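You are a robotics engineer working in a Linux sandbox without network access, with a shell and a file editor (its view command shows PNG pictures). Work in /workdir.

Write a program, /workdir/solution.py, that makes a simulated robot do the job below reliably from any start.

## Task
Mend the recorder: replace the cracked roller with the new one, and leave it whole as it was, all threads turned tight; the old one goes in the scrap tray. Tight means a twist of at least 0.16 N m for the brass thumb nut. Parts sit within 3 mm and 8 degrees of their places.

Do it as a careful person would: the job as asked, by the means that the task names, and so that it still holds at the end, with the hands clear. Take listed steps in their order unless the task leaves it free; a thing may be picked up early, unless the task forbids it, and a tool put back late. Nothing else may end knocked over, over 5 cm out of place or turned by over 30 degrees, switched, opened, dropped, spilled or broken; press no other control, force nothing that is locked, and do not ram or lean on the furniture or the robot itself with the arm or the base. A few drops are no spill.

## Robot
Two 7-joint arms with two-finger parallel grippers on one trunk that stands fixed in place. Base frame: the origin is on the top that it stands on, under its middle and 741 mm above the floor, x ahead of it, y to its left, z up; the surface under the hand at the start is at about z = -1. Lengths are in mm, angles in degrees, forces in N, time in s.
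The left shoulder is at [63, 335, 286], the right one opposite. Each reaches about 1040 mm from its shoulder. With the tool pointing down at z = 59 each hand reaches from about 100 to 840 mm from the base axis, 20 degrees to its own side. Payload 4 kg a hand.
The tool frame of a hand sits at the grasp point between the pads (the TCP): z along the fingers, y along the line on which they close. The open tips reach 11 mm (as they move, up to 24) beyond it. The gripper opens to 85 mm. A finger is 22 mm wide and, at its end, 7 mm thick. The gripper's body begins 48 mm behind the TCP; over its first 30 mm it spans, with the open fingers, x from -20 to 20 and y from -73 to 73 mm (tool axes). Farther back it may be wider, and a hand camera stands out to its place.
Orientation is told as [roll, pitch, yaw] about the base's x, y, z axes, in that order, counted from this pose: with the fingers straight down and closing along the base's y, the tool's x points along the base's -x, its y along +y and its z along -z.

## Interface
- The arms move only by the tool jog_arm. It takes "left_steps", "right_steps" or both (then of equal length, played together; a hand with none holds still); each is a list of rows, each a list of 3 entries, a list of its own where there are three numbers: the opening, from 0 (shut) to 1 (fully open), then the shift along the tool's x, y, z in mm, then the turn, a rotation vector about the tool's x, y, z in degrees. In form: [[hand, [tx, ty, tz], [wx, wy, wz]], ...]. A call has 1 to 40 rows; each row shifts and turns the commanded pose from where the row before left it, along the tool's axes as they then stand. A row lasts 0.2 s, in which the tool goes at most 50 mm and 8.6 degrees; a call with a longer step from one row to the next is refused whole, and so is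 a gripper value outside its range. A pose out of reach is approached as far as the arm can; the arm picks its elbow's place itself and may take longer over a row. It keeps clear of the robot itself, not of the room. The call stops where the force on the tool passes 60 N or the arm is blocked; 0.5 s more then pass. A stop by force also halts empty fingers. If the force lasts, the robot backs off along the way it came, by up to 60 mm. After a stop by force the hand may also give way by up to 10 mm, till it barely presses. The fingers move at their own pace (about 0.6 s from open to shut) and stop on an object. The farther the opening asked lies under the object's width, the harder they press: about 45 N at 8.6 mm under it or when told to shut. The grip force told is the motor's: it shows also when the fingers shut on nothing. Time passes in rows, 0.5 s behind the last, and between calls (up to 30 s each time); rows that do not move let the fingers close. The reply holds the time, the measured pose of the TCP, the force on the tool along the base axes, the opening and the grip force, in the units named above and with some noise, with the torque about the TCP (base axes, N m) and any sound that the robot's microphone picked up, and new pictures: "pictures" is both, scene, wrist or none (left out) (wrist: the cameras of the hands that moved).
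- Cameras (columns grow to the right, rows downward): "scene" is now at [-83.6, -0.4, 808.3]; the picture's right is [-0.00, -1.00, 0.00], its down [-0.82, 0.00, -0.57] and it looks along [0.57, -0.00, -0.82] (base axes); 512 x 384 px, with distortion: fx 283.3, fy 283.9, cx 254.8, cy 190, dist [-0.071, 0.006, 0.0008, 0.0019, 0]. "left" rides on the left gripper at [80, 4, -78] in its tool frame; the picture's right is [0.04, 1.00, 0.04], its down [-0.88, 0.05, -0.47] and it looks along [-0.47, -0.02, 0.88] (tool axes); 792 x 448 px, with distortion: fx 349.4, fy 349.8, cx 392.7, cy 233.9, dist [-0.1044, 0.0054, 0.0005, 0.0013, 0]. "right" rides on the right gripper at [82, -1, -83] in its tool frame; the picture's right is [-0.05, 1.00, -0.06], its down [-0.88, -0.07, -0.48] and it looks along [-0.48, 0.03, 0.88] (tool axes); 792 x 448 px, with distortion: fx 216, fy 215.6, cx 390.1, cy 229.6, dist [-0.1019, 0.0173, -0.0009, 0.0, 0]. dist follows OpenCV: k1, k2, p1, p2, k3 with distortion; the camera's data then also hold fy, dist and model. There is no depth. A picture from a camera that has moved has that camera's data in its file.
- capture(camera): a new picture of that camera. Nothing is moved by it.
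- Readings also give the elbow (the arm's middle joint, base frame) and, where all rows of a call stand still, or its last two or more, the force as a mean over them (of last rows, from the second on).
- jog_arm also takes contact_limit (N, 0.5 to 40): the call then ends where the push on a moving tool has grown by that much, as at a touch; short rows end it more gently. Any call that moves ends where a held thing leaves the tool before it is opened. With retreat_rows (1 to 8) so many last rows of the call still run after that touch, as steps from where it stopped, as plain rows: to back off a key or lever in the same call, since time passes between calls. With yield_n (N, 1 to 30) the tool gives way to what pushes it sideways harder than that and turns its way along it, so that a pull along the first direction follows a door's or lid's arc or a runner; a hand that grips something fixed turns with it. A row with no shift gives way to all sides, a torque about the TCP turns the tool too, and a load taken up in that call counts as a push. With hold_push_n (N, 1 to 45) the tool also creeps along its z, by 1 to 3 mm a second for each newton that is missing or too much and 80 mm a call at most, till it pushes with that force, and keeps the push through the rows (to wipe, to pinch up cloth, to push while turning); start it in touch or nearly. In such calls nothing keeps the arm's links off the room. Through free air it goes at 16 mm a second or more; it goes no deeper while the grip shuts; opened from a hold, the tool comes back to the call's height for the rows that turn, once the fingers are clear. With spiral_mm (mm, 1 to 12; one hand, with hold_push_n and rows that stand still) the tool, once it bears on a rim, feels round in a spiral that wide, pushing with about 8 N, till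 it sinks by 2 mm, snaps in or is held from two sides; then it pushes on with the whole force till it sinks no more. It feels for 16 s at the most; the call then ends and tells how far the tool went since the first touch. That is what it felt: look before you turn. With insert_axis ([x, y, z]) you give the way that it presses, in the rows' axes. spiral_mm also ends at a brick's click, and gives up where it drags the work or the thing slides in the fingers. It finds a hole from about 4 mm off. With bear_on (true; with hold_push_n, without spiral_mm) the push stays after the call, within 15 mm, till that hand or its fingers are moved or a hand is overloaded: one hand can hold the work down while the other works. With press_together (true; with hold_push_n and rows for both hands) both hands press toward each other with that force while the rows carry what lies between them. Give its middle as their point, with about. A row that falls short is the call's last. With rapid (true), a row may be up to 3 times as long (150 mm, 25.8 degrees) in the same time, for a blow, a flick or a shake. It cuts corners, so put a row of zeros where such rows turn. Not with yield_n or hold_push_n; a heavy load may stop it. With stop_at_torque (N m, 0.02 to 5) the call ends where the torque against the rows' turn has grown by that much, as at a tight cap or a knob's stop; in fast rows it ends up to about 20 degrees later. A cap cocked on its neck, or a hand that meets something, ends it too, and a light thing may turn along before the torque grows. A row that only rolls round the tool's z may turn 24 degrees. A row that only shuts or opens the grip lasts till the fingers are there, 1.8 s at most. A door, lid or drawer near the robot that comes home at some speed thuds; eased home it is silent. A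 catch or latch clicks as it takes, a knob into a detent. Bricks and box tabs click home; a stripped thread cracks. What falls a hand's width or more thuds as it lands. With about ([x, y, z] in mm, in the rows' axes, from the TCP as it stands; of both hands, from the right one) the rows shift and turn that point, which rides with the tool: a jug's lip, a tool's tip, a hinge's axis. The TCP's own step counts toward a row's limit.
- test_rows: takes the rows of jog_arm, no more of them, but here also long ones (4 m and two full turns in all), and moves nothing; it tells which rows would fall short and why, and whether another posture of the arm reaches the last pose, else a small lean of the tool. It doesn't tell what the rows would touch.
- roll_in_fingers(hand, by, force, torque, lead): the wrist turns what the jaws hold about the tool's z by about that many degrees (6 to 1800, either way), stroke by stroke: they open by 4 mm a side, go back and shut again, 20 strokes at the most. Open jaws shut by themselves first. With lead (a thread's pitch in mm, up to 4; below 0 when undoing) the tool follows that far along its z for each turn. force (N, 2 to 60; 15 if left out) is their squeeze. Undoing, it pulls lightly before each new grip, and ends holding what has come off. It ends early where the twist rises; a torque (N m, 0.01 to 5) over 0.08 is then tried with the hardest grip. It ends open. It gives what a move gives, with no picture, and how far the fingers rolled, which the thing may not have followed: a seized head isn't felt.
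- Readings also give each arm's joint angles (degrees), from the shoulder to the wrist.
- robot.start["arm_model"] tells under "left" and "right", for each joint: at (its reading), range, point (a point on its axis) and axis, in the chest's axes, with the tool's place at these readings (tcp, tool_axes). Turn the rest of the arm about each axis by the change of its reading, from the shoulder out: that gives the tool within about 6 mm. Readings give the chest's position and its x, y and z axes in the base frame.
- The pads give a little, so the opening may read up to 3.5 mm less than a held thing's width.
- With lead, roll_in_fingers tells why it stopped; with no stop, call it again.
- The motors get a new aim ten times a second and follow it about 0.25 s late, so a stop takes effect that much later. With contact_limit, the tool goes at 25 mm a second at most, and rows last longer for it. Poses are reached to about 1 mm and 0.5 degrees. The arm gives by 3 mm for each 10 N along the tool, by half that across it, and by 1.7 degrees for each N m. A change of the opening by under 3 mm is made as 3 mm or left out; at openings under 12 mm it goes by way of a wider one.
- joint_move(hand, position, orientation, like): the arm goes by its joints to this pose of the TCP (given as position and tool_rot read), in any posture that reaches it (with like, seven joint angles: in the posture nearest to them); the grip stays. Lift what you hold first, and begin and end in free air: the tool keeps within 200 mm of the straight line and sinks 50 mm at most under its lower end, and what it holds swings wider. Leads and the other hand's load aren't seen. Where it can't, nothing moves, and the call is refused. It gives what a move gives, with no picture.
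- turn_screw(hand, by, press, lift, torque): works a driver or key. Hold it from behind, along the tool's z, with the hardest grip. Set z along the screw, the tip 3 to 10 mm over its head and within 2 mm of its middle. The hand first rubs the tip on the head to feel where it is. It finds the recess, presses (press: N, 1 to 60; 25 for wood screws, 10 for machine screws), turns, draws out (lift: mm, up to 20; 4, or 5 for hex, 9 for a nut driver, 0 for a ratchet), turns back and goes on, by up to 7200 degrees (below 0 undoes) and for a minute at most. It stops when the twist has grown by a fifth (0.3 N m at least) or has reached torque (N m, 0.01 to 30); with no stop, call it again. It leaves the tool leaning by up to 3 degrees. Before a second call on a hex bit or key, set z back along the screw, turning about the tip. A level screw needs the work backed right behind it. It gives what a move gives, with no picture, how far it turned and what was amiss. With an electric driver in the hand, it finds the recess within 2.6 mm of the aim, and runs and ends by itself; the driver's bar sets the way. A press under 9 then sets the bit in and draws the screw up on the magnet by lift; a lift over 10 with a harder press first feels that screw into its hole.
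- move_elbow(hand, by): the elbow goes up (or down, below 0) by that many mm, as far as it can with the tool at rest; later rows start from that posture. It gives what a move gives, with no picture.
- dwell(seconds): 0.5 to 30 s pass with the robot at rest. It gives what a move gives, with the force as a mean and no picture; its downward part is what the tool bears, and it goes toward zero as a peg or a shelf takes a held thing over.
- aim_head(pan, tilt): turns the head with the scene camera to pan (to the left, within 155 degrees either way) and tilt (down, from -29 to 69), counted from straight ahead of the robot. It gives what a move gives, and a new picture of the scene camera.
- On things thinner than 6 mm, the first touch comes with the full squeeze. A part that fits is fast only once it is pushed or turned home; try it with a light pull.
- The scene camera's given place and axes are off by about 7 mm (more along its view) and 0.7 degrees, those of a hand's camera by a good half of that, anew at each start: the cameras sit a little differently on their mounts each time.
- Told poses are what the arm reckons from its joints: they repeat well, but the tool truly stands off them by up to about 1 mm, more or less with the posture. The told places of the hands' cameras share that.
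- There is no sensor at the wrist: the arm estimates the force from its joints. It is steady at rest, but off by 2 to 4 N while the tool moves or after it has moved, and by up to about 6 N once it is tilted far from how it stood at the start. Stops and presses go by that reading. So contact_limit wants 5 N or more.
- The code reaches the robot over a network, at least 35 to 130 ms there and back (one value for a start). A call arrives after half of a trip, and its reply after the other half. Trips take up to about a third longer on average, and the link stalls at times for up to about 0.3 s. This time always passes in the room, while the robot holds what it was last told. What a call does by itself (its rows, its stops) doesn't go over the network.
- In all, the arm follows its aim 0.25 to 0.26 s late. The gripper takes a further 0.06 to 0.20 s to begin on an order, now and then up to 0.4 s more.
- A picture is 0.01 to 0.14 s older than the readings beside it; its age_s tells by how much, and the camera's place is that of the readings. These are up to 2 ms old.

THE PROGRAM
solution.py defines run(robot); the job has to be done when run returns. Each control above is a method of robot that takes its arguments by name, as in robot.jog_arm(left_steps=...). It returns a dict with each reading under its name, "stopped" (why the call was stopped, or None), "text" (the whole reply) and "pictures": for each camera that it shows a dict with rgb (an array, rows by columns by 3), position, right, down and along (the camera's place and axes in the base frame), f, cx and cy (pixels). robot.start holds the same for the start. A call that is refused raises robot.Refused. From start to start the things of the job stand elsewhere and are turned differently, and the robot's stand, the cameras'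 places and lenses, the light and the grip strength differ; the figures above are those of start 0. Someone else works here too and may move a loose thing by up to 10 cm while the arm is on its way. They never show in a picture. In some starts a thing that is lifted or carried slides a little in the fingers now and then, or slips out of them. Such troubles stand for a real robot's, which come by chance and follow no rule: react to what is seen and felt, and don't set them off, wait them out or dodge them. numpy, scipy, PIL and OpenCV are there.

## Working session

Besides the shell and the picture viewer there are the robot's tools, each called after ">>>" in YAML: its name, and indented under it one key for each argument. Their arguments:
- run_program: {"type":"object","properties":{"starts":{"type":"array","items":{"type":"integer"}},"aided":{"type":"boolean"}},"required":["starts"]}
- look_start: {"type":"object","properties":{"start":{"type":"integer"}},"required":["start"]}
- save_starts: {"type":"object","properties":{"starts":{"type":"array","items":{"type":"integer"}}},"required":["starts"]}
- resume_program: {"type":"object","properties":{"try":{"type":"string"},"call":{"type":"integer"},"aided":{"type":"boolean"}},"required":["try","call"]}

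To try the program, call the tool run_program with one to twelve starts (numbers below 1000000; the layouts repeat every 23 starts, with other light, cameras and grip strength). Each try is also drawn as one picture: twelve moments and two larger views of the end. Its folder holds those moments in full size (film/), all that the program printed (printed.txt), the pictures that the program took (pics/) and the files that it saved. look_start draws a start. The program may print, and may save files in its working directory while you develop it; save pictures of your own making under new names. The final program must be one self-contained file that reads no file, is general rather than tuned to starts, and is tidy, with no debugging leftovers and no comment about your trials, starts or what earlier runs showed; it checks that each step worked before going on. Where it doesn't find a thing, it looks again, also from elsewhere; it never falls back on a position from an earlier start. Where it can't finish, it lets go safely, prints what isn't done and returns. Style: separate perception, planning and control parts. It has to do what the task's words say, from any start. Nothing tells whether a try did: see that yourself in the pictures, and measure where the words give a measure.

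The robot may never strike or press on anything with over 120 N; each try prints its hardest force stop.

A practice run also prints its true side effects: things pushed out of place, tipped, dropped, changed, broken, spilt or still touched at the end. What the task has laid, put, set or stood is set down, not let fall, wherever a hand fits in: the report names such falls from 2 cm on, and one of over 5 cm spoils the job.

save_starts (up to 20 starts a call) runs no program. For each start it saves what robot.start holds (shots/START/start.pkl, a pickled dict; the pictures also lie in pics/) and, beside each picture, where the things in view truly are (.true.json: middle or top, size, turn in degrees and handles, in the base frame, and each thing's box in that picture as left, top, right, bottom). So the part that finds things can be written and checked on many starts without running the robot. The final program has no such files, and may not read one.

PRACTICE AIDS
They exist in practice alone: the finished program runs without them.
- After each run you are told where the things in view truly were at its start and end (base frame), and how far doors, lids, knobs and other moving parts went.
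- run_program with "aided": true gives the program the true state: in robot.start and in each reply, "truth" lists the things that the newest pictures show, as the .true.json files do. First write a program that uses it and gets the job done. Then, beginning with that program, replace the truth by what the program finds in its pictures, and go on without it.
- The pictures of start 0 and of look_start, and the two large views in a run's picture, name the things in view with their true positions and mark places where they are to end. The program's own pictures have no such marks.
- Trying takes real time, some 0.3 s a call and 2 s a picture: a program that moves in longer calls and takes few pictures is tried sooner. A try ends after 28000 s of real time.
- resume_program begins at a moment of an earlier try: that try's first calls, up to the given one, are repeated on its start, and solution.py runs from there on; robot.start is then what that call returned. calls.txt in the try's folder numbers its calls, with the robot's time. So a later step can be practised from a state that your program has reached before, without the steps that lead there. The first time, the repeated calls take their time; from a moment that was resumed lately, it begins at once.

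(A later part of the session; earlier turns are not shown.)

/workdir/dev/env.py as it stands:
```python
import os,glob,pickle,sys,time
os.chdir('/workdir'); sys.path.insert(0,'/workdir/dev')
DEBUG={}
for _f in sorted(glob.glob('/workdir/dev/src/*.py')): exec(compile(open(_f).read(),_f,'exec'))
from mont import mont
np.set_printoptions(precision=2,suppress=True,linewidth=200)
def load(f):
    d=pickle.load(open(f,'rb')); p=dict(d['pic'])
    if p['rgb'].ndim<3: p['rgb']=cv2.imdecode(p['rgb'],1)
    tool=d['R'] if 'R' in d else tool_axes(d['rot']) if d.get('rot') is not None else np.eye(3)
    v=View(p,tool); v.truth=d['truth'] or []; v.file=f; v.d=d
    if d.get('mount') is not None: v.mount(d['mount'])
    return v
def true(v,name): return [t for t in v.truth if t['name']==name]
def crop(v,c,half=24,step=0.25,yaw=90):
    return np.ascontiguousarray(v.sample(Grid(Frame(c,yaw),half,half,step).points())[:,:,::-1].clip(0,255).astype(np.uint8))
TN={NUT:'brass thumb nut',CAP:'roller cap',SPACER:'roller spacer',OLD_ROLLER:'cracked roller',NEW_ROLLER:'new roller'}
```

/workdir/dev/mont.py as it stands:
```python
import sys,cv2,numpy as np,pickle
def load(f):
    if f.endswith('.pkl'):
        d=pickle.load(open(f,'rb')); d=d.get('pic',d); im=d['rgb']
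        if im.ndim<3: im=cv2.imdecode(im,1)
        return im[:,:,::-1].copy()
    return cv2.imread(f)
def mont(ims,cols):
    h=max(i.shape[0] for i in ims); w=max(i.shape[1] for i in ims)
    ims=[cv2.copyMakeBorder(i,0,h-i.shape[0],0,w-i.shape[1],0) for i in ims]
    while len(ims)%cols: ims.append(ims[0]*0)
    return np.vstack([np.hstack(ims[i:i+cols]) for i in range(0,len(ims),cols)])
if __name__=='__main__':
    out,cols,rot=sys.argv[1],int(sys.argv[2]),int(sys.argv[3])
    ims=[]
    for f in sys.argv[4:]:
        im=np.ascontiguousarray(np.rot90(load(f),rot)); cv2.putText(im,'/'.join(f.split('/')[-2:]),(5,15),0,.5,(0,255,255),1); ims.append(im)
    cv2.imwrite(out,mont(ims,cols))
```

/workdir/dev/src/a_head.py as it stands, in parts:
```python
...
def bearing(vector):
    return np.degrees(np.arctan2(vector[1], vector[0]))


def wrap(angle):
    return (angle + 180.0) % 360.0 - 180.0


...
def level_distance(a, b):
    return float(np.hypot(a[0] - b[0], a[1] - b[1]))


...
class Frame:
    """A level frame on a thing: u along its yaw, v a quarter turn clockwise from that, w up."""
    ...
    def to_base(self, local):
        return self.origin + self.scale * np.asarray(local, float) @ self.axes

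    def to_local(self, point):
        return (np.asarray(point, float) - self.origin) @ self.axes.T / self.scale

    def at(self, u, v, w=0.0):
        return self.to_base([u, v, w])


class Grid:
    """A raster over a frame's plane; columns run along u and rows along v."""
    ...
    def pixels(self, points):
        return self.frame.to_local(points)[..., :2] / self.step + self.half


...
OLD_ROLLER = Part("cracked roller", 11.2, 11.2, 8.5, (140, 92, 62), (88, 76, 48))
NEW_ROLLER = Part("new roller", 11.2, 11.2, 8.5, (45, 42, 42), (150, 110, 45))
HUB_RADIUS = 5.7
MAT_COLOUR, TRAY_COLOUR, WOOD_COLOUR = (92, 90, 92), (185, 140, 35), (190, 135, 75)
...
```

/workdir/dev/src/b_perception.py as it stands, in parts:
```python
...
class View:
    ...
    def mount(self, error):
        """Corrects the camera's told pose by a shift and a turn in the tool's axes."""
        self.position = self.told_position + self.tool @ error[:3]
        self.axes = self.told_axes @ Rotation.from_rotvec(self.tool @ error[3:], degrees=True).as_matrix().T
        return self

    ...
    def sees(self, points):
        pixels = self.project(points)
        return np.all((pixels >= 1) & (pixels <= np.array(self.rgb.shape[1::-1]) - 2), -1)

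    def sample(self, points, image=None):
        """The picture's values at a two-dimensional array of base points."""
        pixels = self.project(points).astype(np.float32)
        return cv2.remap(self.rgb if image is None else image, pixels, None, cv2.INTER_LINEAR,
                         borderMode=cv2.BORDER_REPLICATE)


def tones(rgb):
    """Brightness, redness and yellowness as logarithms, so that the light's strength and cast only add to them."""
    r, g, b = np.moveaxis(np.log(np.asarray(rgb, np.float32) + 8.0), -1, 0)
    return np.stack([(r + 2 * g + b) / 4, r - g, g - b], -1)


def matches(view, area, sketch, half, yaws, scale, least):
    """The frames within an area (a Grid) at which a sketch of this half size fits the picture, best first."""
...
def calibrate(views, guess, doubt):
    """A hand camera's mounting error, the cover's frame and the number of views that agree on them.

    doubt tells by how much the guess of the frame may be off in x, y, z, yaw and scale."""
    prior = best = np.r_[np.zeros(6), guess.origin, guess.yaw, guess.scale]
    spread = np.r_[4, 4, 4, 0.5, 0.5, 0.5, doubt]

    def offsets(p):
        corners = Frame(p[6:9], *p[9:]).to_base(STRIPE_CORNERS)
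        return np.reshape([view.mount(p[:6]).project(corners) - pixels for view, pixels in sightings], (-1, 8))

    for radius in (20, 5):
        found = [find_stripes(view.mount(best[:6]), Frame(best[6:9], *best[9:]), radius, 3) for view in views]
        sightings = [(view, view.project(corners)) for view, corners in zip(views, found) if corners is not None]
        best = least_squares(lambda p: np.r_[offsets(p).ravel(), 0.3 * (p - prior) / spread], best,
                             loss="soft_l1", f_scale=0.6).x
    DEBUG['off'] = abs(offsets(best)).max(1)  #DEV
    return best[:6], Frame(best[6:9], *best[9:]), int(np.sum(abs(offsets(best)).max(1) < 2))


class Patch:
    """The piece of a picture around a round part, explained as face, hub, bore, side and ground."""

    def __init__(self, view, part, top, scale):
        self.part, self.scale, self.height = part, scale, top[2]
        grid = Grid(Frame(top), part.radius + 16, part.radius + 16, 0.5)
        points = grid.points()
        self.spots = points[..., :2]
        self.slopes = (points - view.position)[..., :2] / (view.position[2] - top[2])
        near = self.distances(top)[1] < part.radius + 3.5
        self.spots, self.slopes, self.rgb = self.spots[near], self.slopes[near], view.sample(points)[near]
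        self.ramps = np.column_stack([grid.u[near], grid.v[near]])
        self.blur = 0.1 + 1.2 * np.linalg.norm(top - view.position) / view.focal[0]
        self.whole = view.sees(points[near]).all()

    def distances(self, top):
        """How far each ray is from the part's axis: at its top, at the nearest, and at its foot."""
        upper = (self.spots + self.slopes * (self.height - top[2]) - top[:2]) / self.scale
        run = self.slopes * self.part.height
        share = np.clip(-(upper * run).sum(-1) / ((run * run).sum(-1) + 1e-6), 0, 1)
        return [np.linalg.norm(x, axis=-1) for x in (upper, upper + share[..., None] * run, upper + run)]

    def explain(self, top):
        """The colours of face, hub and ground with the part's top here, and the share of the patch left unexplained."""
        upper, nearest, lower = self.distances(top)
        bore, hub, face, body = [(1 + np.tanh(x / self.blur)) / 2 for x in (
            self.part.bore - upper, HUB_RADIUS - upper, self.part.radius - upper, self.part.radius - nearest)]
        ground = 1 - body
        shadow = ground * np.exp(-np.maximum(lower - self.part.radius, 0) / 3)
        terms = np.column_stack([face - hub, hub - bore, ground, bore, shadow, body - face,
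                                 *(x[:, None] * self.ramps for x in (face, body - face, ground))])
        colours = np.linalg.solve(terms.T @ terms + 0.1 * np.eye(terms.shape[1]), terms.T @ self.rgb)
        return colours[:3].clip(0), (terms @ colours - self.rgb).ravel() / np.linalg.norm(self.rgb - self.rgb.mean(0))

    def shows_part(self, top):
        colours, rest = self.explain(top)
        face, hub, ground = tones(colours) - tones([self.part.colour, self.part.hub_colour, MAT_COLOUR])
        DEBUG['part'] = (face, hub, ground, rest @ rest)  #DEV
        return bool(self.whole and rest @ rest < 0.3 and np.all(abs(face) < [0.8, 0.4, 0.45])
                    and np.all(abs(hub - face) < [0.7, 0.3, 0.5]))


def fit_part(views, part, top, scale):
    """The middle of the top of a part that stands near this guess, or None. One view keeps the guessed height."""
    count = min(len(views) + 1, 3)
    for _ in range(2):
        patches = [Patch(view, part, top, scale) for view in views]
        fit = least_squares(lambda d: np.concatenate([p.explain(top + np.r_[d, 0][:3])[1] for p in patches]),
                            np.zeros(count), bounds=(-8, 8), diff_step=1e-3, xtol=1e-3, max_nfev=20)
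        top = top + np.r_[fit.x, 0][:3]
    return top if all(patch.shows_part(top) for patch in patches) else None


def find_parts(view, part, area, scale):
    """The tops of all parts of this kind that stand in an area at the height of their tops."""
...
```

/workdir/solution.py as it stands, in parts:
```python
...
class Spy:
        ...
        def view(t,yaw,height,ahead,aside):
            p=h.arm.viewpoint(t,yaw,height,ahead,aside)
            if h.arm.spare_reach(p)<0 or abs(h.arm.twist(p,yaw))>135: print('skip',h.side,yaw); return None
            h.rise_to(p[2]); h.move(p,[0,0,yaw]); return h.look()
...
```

View /workdir/tmp/m.png

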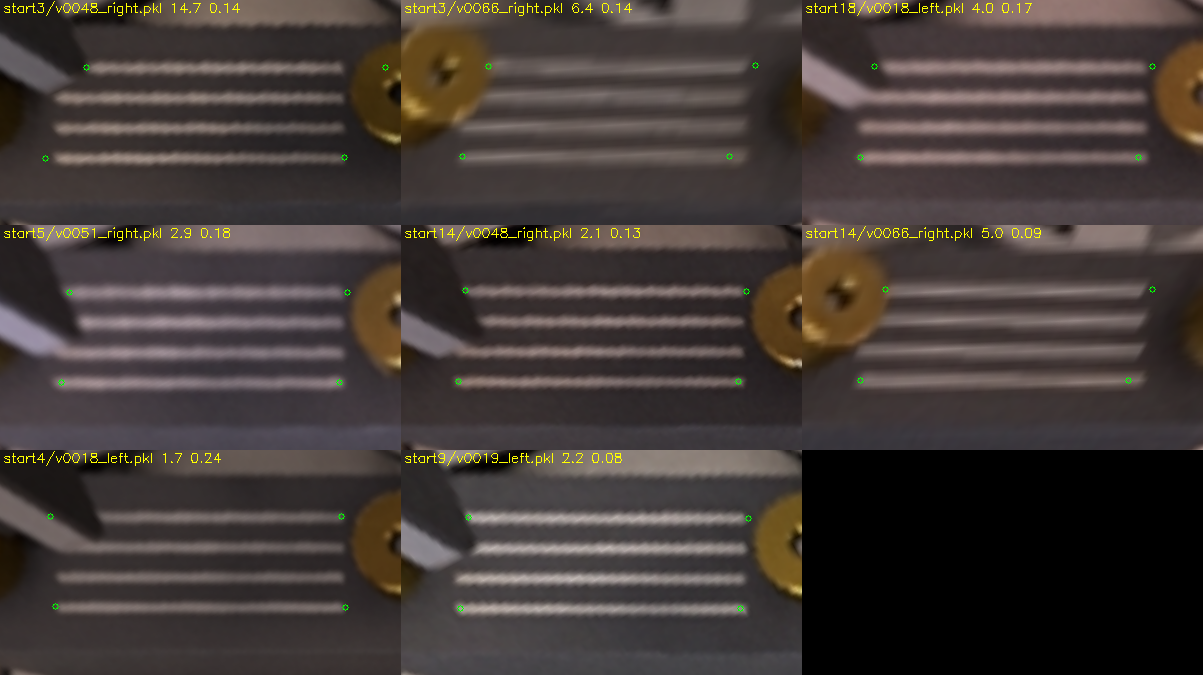

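```bash
cd /workdir && sed -i 's/loss="soft_l1", f_scale=0.6).x/loss="soft_l1" if radius > 5 else "cauchy", f_scale=0.6).x/; s/spread = np.r_\[4, 4, 4,/spread = np.r_[4, 4, 6,/' dev/src/b_perception.py && cat > tmp/t3.py <<'E'
exec(open('/workdir/dev/env.py').read())
M=pickle.load(open('tmp/M.pkl','rb'))
ims=[]
for d in sorted(glob.glob('runs/027_start*')):
    m,*F=M[d,'right']; F=Frame(*F)
    for f in sorted(glob.glob(d+f'/v*_right.pkl'))[-2:]:
        v=load(f).mount(m); t=true(v,'new roller')
        if not t or v.position[2]<300: continue
        c=np.array([*t[0]['centre'][:2],t[0]['foot_top_z'][1]])
        t0=time.time(); out=[]
        for p in find_parts(v,NEW_ROLLER,Grid(Frame(F.at(-150,-20,-109.7+11.2),F.yaw),260,200,1),F.scale):
            out.append(((p-c)[:2].round(1).tolist(),round(DEBUG['score'],2)))
        t1=time.time()-t0
        fit_part([v],NEW_ROLLER,c,F.scale)
        print(f[9:],out,*DEBUG['part'][:3],round(DEBUG['part'][3],2),round(t1,1))
        ims.append(crop(v,c,30,0.4))
cv2.imwrite('tmp/m.png',mont(ims,8))
E
python tmp/t3.py
```

```text
start1/v0055_right.pkl [([0.2, -2.0], 0.6)] [-0.11  0.03  0.09] [ 0.44 -0.11 -0.36] [ 0.05 -0.    0.03] 0.08 0.4
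start1/v0057_right.pkl [([-0.6, -1.3], 0.52)] [-0.09 -0.01 -0.05] [ 0.41 -0.06 -0.21] [ 0.16 -0.01  0.04] 0.06 0.9
start12/v0069_right.pkl [([1.0, 0.9], 0.64)] [-0.29  0.01  0.07] [-0.16 -0.13 -0.28] [-0.12  0.04  0.06] 0.05 0.4
start14/v0066_right.pkl [([-1.9, 0.0], 0.54)] [-0.2   0.09  0.02] [-0.13 -0.07 -0.43] [-0.16  0.1   0.03] 0.22 0.5
start14/v0068_right.pkl [] [-0.28  0.08 -0.03] [ 0.15 -0.1  -0.37] [-0.07  0.13  0.07] 0.37 0.9
start16/v0071_right.pkl [([-1.8, -0.8], 0.63)] [-0.19 -0.01  0.03] [-0.02 -0.09 -0.41] [0.   0.06 0.1 ] 0.22 0.6
start16/v0073_right.pkl [([-0.9, -0.8], 0.61)] [ 0.04 -0.01 -0.02] [ 0.13 -0.06 -0.39] [0.2  0.09 0.16] 0.27 0.8
start2/v0068_right.pkl [([-3.6, 0.4], 0.58)] [-0.04  0.08  0.03] [-0.02 -0.09 -0.31] [0.02 0.16 0.13] 0.12 0.3
start2/v0070_right.pkl [([-0.4, 0.2], 0.71)] [-0.03  0.13  0.03] [ 0.45 -0.04 -0.14] [0.18 0.22 0.25] 0.12 0.8
start22/v0069_right.pkl [] [ 0.17 -0.02 -0.03] [ 0.34 -0.12 -0.35] [ 0.14 -0.02 -0.04] 0.04 0.2
start22/v0071_right.pkl [] [ 0.09 -0.04 -0.11] [ 0.3  -0.09 -0.25] [ 0.27 -0.03 -0.04] 0.13 1.0
start3/v0066_right.pkl [([-4.4, 0.1], 0.51)] [-0.25  0.14  0.14] [-0.18 -0.05 -0.35] [-0.06  0.17  0.24] 0.11 0.3
start3/v0068_right.pkl [([-0.8, 0.5], 0.66)] [-0.21  0.16  0.16] [ 0.42 -0.05 -0.23] [-0.04  0.21  0.35] 0.15 0.8
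start4/v0067_right.pkl [([0.7, 0.3], 0.69)] [-0.13  0.02 -0.02] [ 0.08 -0.11 -0.41] [ 0.03  0.   -0.05] 0.07 0.2
start4/v0069_right.pkl [] [-0.01  0.03 -0.07] [ 0.84 -0.18 -0.36] [ 0.03  0.02 -0.06] 0.09 0.7
start5/v0072_right.pkl [([0.2, 0.4], 0.6)] [-0.02  0.15  0.01] [ 0.65 -0.08 -0.35] [-0.16  0.1  -0.03] 0.03 0.7
start8/v0066_right.pkl [] [0.03 0.13 0.06] [ 0.35  0.   -0.33] [0.03 0.11 0.07] 0.04 0.4
start8/v0068_right.pkl [] [-0.03  0.1   0.06] [-0.53 -0.14 -0.74] [0.08 0.11 0.08] 0.19 0.8
start9/v0067_right.pkl [([0.1, 0.6], 0.64)] [-0.05  0.11  0.1 ] [-0.3  -0.02 -0.31] [-0.12  0.08  0.06] 0.07 0.3
start9/v0069_right.pkl [([-0.3, 0.3], 0.75)] [-0.01  0.13  0.11] [ 0.49 -0.05 -0.21] [-0.15  0.11  0.09] 0.04 0.7
```

View /workdir/tmp/m.png

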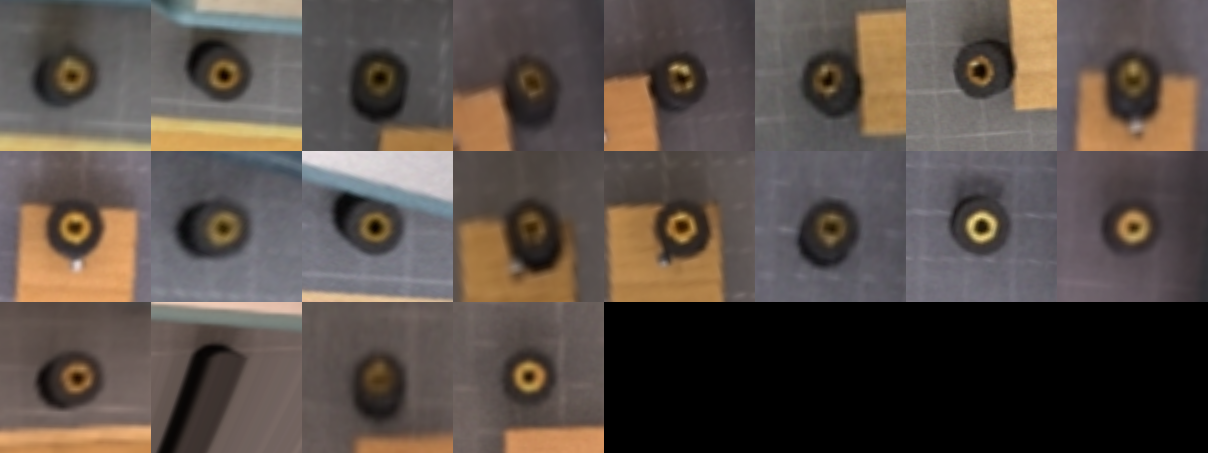

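```bash
cd /workdir && python - <<'E'
s=open('dev/src/b_perception.py').read()
a=s.index('class Patch:'); b=s.index('def fit_part')
s=s[:a]+'''class Patch:
    """The piece of a picture around a round part, explained as face, hub, bore, side and ground."""

    def __init__(self, view, part, top, scale):
        self.part, self.scale, self.height = part, scale, top[2]
        pixel = np.linalg.norm(top - view.position) / view.focal[0]
        grid = Grid(Frame(top), part.radius + 16, part.radius + 16, max(0.7 * pixel, 0.5))
        points = grid.points()
        self.spots = points[..., :2]
        self.slopes = (points - view.position)[..., :2] / (view.position[2] - top[2])
        near = self.distances(top)[1] < part.radius + 2 + 2 * pixel
        self.spots, self.slopes, self.rgb = self.spots[near], self.slopes[near], view.sample(points)[near]
        self.ramps = np.column_stack([grid.u[near], grid.v[near]])
        self.sectors = np.maximum(1 - abs(wrap(bearing(self.ramps.T)[:, None] - np.arange(0, 360, 20))) / 20, 0)
        self.blur = 0.1 + 1.2 * pixel
        self.whole = view.sees(points[near]).all()

    def distances(self, top):
        """How far each ray is from the part's axis: at its top, and at the nearest."""
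        upper = (self.spots + self.slopes * (self.height - top[2]) - top[:2]) / self.scale
        run = self.slopes * self.part.height
        share = np.clip(-(upper * run).sum(-1) / ((run * run).sum(-1) + 1e-6), 0, 1)
        return np.linalg.norm(upper, axis=-1), np.linalg.norm(upper + share[..., None] * run, axis=-1)

    def explain(self, top):
        """The colours of face and hub with the part's top here, and what that leaves unexplained."""
        upper, nearest = self.distances(top)
        bore, hub, face, body = [(1 + np.tanh(x[:, None] / self.blur)) / 2 for x in (
            self.part.bore - upper, HUB_RADIUS - upper, self.part.radius - upper, self.part.radius - nearest)]
        terms = np.hstack([face - hub, hub - bore, bore, body - face, face * self.ramps, (body - face) * self.ramps,
                           (1 - body) * self.sectors])
        colours = np.linalg.solve(terms.T @ terms + 0.1 * np.eye(terms.shape[1]), terms.T @ self.rgb)
        return colours[:2].clip(0), (terms @ colours - self.rgb).ravel() / np.linalg.norm(self.rgb - self.rgb.mean(0))

    def shows_part(self, top):
        colours, rest = self.explain(top)
        face, hub = tones(colours) - tones([self.part.colour, self.part.hub_colour])
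        DEBUG['part'] = (face, hub - face, round(float(rest @ rest), 2))  #DEV
        return bool(self.whole and rest @ rest < 0.25 and np.all(abs(face) < [0.9, 0.8, 0.9])
                    and np.all(abs(hub - face) < [0.9, 0.5, 0.6]))


'''+s[b:]
s=s.replace("(r + 2 * g + b) / 4, r - g, g - b]","(r + 2 * g + b) / 4, 2 * (r - g), 2 * (g - b)]")
open('dev/src/b_perception.py','w').write(s)
E
sed -i 's/(45, 42, 42), (150, 110, 45))/(43, 38, 38), (150, 112, 60))/' dev/src/a_head.py
sed -i "s/\*DEBUG\['part'\]\[:3\],round(DEBUG\['part'\]\[3\],2)/*DEBUG['part']/" tmp/t3.py; python tmp/t3.py
cat > tmp/t4.py <<'E'
exec(open('/workdir/dev/env.py').read())
for f in ['runs/020_start0/all.pkl','runs/020_start0/b1.pkl','runs/021_start0/n0.pkl','runs/021_start0/n1.pkl','runs/021_start0/n2.pkl','runs/021_start0/n3.pkl','runs/021_start0/s0.pkl','runs/021_start0/c0.pkl']:
    v=load(f)
    for part,name in TN.items():
        T=[np.array([*t['centre'][:2],t['foot_top_z'][1]]) for t in true(v,name)]
        T=[c for c in T if v.sees(c) and np.linalg.norm(c-v.position)<300]
        t0=time.time()
        P=[(p,round(DEBUG['score'],2),DEBUG['part']) for p in find_parts(v,part,Grid(Frame([*v.position[:2],10+part.height]),200,200,1),1)]
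        for p,s,d in P: print(f[5:],part.name,min([(p-c)[:2] for c in T],key=np.linalg.norm,default='FALSE'),s,*d)
        for c in T:
            if not any(level_distance(p[0],c)<6 for p in P): fit_part([v],part,c,1); print(f[5:],part.name,'MISS',*DEBUG['part'])
E
python tmp/t4.py
```

```text
start1/v0055_right.pkl [([0.2, -1.9], 0.61)] [ 0.01 -0.03  0.17] [ 0.33 -0.15 -0.39] 0.04 0.2
start1/v0057_right.pkl [([-0.8, -1.2], 0.56)] [ 0.04 -0.13 -0.08] [0.25 0.07 0.15] 0.08 0.1
start12/v0069_right.pkl [([0.9, 0.9], 0.64)] [-0.2  -0.1   0.11] [-0.04 -0.11 -0.19] 0.04 0.1
start14/v0066_right.pkl [([-1.8, -0.2], 0.51)] [-0.08  0.15  0.12] [-0.17 -0.28 -0.54] 0.05 0.1
start14/v0068_right.pkl [([-0.4, 0.6], 0.56)] [-0.15  0.11  0.01] [ 0.21 -0.29 -0.29] 0.17 0.2
start16/v0071_right.pkl [([-1.8, -0.4], 0.53)] [-0.12 -0.08  0.1 ] [ 0.02 -0.08 -0.48] 0.09 0.1
start16/v0073_right.pkl [([-0.9, -0.6], 0.55)] [ 0.13 -0.12 -0.02] [-0.08  0.02 -0.29] 0.11 0.2
start2/v0068_right.pkl [([-3.7, 0.4], 0.52)] [0.06 0.1  0.11] [-0.16 -0.25 -0.29] 0.08 0.1
start2/v0070_right.pkl [([-0.3, 0.2], 0.62)] [0.08 0.18 0.09] [ 0.29 -0.22  0.09] 0.04 0.2
start22/v0069_right.pkl [] [ 0.28 -0.13 -0.05] [-0.02 -0.07 -0.17] 0.04 0.1
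start22/v0071_right.pkl [([0.3, -0.4], 0.5)] [ 0.25 -0.17 -0.19] [-0.07  0.03  0.21] 0.09 0.2
start3/v0066_right.pkl [([-4.4, 0.0], 0.46)] [-0.14  0.19  0.29] [-0.14 -0.24 -0.49] 0.06 0.1
start3/v0068_right.pkl [([-0.8, 0.5], 0.55)] [-0.12  0.23  0.31] [ 0.46 -0.3  -0.29] 0.06 0.2
start4/v0067_right.pkl [([0.6, 0.3], 0.69)] [-0.03 -0.06 -0.05] [ 0.03 -0.13 -0.29] 0.06 0.1
start4/v0069_right.pkl [([0.2, 0.2], 0.64)] [ 0.09 -0.03 -0.12] [ 0.67 -0.3  -0.14] 0.08 0.2
start5/v0072_right.pkl [([0.2, 0.4], 0.64)] [0.07 0.19 0.02] [ 0.5  -0.31 -0.25] 0.03 0.1
start8/v0066_right.pkl [([0.3, 0.5], 0.58)] [0.13 0.17 0.13] [ 0.14 -0.13 -0.31] 0.05 0.1
start8/v0068_right.pkl [] [0.49 0.08 0.12] [-1.01 -0.31 -1.14] 0.08 0.2
start9/v0067_right.pkl [([-0.0, 0.6], 0.67)] [0.04 0.12 0.2 ] [-0.42 -0.12 -0.34] 0.05 0.1
start9/v0069_right.pkl [([-0.3, 0.3], 0.73)] [0.07 0.15 0.21] [ 0.35 -0.22 -0.17] 0.02 0.2
020_start0/all.pkl brass nut [-1.52 -0.77] 0.9 [-0.06  0.04 -0.05] [ 0.02 -0.02 -0.1 ] 0.13
020_start0/all.pkl brass nut [-2.38 -0.41] 0.78 [ 0.6  -0.16 -0.42] [-0.01 -0.03 -0.03] 0.02
020_start0/all.pkl cap [-2.78 -1.58] 0.93 [ 0.34 -0.65  0.17] [ 0.08 -0.07  0.06] 0.05
020_start0/all.pkl spacer [-1.21 -1.22] 0.92 [0.05 0.08 0.03] [ 0.05 -0.01 -0.01] 0.03
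020_start0/all.pkl cracked roller [-3.   -2.07] 0.86 [ 0.06 -0.05 -0.04] [ 0.01  0.24 -0.02] 0.1
020_start0/b1.pkl brass nut [-30.75 -11.84] 0.63 [-0.65 -0.07 -0.25] [ 0.24 -0.01 -0.07] 0.22
020_start0/b1.pkl brass nut MISS [-0.2  -0.21 -1.18] [-0.37  0.18  1.18] 0.32
020_start0/b1.pkl cap FALSE 0.74 [ 0.09 -0.48  0.22] [0.01 0.3  0.1 ] 0.15
020_start0/b1.pkl cap FALSE 0.71 [ 0.06 -0.41  0.22] [0.11 0.05 0.07] 0.1
020_start0/b1.pkl cap FALSE 0.69 [-0.39  0.12  0.22] [ 0.38 -0.28 -0.04] 0.08
020_start0/b1.pkl cap FALSE 0.58 [ 0.1  -0.45  0.24] [0.02 0.24 0.07] 0.15
020_start0/b1.pkl cap FALSE 0.53 [ 0.24 -0.29  0.11] [-0.13  0.33  0.11] 0.03
021_start0/n0.pkl spacer FALSE 0.47 [0.03 0.18 0.09] [-0.05 -0.04 -0.01] 0.13
021_start0/n0.pkl spacer FALSE 0.43 [-0.28  0.18  0.1 ] [-0.01 -0.04 -0.02] 0.08
021_start0/n0.pkl new roller [-0.68  1.06] 0.71 [-0.13  0.09  0.09] [ 0.35 -0.02  0.35] 0.05
021_start0/n1.pkl new roller [-1.54  0.87] 0.67 [-0.23  0.02  0.04] [0.09 0.1  0.36] 0.1
021_start0/n2.pkl new roller [-2.06  0.45] 0.67 [-0.42 -0.07  0.01] [-0.11  0.1   0.32] 0.16
021_start0/n3.pkl new roller [-2.18 -0.13] 0.67 [-0.89 -0.12 -0.01] [-0.18  0.04  0.32] 0.22
021_start0/s0.pkl brass nut [-1.08 -0.14] 0.89 [-0.19  0.02 -0.1 ] [ 0.05 -0.03 -0.09] 0.13
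021_start0/s0.pkl brass nut [-0.08 -1.2 ] 0.74 [-0.33 -0.07 -0.29] [0.   0.   0.02] 0.13
021_start0/s0.pkl cap [-1.38 -2.1 ] 0.95 [-0.09 -0.13  0.12] [-0.02  0.14  0.12] 0.05
021_start0/s0.pkl spacer [ 0.03 -2.06] 0.69 [-0.41  0.09  0.04] [0.09 0.01 0.02] 0.07
021_start0/s0.pkl cracked roller [-1.93 -3.03] 0.77 [-0.16 -0.09 -0.07] [-0.04  0.26  0.02] 0.11
021_start0/c0.pkl brass nut [ 0.53 -0.12] 0.74 [-0.39 -0.07 -0.28] [ 0.08 -0.02 -0.03] 0.14
021_start0/c0.pkl brass nut MISS [-0.98 -0.56 -2.22] [0.05 0.02 0.02] 0.44
021_start0/c0.pkl cap [ 4.87 -1.88] 0.8 [-0.58 -0.43  0.06] [ 0.29 -0.14 -0.03] 0.12
021_start0/c0.pkl cracked roller [-0.38 -2.43] 0.56 [-0.46 -0.23 -0.24] [0.12 0.36 0.17] 0.18
```

```bash
cd /workdir && python - <<'E'
s=open('dev/src/b_perception.py').read()
a=s.index('    def explain(self'); b=s.index('def fit_part')
s=s[:a]+'''    def explain(self, top):
        """The colours of the regions with the part's top here, and what that leaves unexplained."""
        upper, nearest = self.distances(top)
        bore, hub, face, body = [(1 + np.tanh(x[:, None] / self.blur)) / 2 for x in (
            self.part.bore - upper, HUB_RADIUS - upper, self.part.radius - upper, self.part.radius - nearest)]
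        terms = np.hstack([face - hub, hub - bore, bore, body - face, face * self.ramps, (body - face) * self.ramps,
                           (1 - body) * self.sectors])
        colours = np.linalg.solve(terms.T @ terms + 0.1 * np.eye(terms.shape[1]), terms.T @ self.rgb)
        return colours.clip(0), (terms @ colours - self.rgb).ravel() / np.linalg.norm(self.rgb - self.rgb.mean(0))

    def shows_part(self, top):
        colours, rest = self.explain(top)
        found = tones(colours)
        face, hub = found[:2] - tones([self.part.colour, self.part.hub_colour])
        outline = np.mean(np.linalg.norm(found[8:] - found[0], axis=1) > 0.2)
        bored = not self.part.bore or found[2, 0] < found[1, 0] - 0.2
        DEBUG['part'] = (face, hub - face, round(float(rest @ rest), 2), round(outline, 2), round(float(found[2, 0] - found[1, 0]), 2))  #DEV
        return bool(self.whole and rest @ rest < 0.25 and outline > 0.65 and bored
                    and np.all(abs(face) < [0.9, 0.9, 0.9]) and np.all(abs(hub - face) < [0.9, 0.6, 0.7]))


'''+s[b:]
s+='''def find_slab(view, area, half, colour, scale):
    """The frame of a thing with a plain oblong outline, the tray or the wooden block, or None."""
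    def sketch(u, v):
        return np.where(((abs(u) < half[0]) & (abs(v) < half[1]))[..., None], colour, MAT_COLOUR)

    for frame in matches(view, area, sketch, np.add(half, 9), range(0, 180, 6), scale, 0.55):
        inside = tones(view.sample(Grid(frame, *half, 4).points())) - tones(colour)
        DEBUG['slab'] = np.median(inside, (0, 1))  #DEV
        if np.all(abs(np.median(inside, (0, 1))) < [0.7, 0.45, 0.6]):
            return frame


'''
open('dev/src/b_perception.py','w').write(s)
E
cat > tmp/t5.py <<'E'
exec(open('/workdir/dev/env.py').read())
M=pickle.load(open('tmp/M.pkl','rb'))
ims=[]
for d in sorted(glob.glob('runs/027_start*')):
    m,*F=M[d,'right']; F=Frame(*F)
    for f in sorted(glob.glob(d+f'/v*_right.pkl'))[-1:]:
        v=load(f).mount(m); t=true(v,'scrap tray')[0]
        t0=time.time()
        g=Grid(Frame(F.at(-250,-30,-109.7+15),F.yaw),160,190,2)
        T=find_slab(v,g,(49,40),TRAY_COLOUR,1); a=(round(DEBUG['score'],2),DEBUG['slab'])
        B=find_slab(v,Grid(Frame(F.at(-250,-30,-109.7+6),F.yaw),160,190,2),(22.5,22.5),WOOD_COLOUR,F.scale); b=(round(DEBUG['score'],2),DEBUG['slab'])
        print(f[9:],T and ((T.origin-t['centre'])[:2],round(wrap(2*(T.yaw-t['yaw']))/2)),*a,B and (F.to_local(B.origin)[:2]),*b,round(time.time()-t0,1))
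        g=Grid(g.frame,160,190,1); im=v.sample(g.points())[:,:,::-1].astype(np.uint8).copy()
        for X,h in((T,(49,40)),(B,(22.5,22.5))):
            if X: cv2.polylines(im,[g.pixels(X.to_base([[a*h[0],b*h[1],0] for a,b in((1,1),(1,-1),(-1,-1),(-1,1))])).astype(int)],True,(0,255,0))
        ims.append(im)
cv2.imwrite('tmp/m.png',mont(ims,4))
E
python tmp/t5.py; python tmp/t4.py | grep -E "FALSE|MISS|new"
```

```text
start1/v0057_right.pkl (array([ 0.61, -3.22]), 0) 0.65 [ 0.06  0.07 -0.22] [-236.  -12.] 0.88 [ 0.12 -0.21  0.1 ] 0.5
start12/v0071_right.pkl None 0.84 [-0.29  0.01  0.82] [-210.05   21.36] 0.92 [ 0.02 -0.11 -0.24] 0.5
start14/v0068_right.pkl (array([-1.63,  0.02]), 2) 0.75 [-0.12  0.22 -0.25] [-218.17  -67.8 ] 0.81 [-0.05  0.06 -0.2 ] 0.5
start16/v0073_right.pkl None 0.74 [ 0.09  0.05 -0.83] [-236.77   26.69] 0.8 [ 0.21 -0.22 -0.31] 0.5
start18/v0042_right.pkl (array([3.21, 3.69]), -4) 0.79 [ 0.02  0.05 -0.33] [-224.9   -35.79] 0.67 [ 0.1  -0.09 -0.31] 0.5
start2/v0070_right.pkl (array([1.49, 1.58]), 0) 0.78 [0.06 0.17 0.07] [-217.32  -35.77] 0.78 [ 0.13 -0.04 -0.31] 0.5
start22/v0071_right.pkl (array([0.2, 0.3]), 0) 0.88 [ 0.03  0.04 -0.55] None 0.9 [ 0.28 -0.26 -0.62] 0.5
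start3/v0068_right.pkl (array([0.27, 0.77]), 2) 0.87 [-0.1   0.17 -0.26] [-251.99  -55.9 ] 0.77 [-0.13 -0.09 -0.15] 0.5
start4/v0069_right.pkl (array([1.28, 1.18]), -3) 0.78 [-0.02  0.01 -0.47] [-244.22    0.8 ] 0.93 [ 0.18 -0.16 -0.39] 0.5
start5/v0072_right.pkl None 0.72 [-0.06  0.23 -1.05] None 0.89 [ 0.15 -0.02 -0.61] 0.5
start8/v0068_right.pkl None 0.79 [-0.05  0.23 -0.81] [-215.67    2.31] 0.91 [ 0.14  0.03 -0.29] 0.5
start9/v0069_right.pkl None 0.91 [ 0.14  0.03 -0.29] [-213.58    0.35] 0.9 [ 0.09  0.03 -0.32] 0.5
020_start0/b1.pkl brass nut MISS [-0.2  -0.21 -1.18] [-0.37  0.18  1.18] 0.32 1.0 0.39
020_start0/b1.pkl cap FALSE 0.74 [ 0.09 -0.48  0.22] [0.01 0.3  0.1 ] 0.15 0.94 -0.14
020_start0/b1.pkl cap FALSE 0.71 [ 0.06 -0.41  0.22] [0.11 0.05 0.07] 0.1 0.83 -0.29
020_start0/b1.pkl cap FALSE 0.69 [-0.39  0.12  0.22] [ 0.38 -0.28 -0.04] 0.08 1.0 0.72
020_start0/b1.pkl cap FALSE 0.58 [ 0.1  -0.45  0.24] [0.02 0.24 0.07] 0.15 0.89 -0.11
020_start0/b1.pkl cap FALSE 0.53 [ 0.24 -0.29  0.11] [-0.13  0.33  0.11] 0.03 1.0 0.06
021_start0/n0.pkl new roller [-0.68  1.06] 0.71 [-0.13  0.09  0.09] [ 0.35 -0.02  0.35] 0.05 1.0 -1.8
021_start0/n1.pkl new roller [-1.54  0.87] 0.67 [-0.23  0.02  0.04] [0.09 0.1  0.36] 0.1 0.89 -1.6
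021_start0/n2.pkl new roller [-2.06  0.45] 0.67 [-0.42 -0.07  0.01] [-0.11  0.1   0.32] 0.16 1.0 -1.78
021_start0/n3.pkl new roller [-2.18 -0.13] 0.67 [-0.89 -0.12 -0.01] [-0.18  0.04  0.32] 0.22 0.89 -1.11
021_start0/c0.pkl brass nut MISS [-0.98 -0.56 -2.22] [0.05 0.02 0.02] 0.44 0.39 0.03
```

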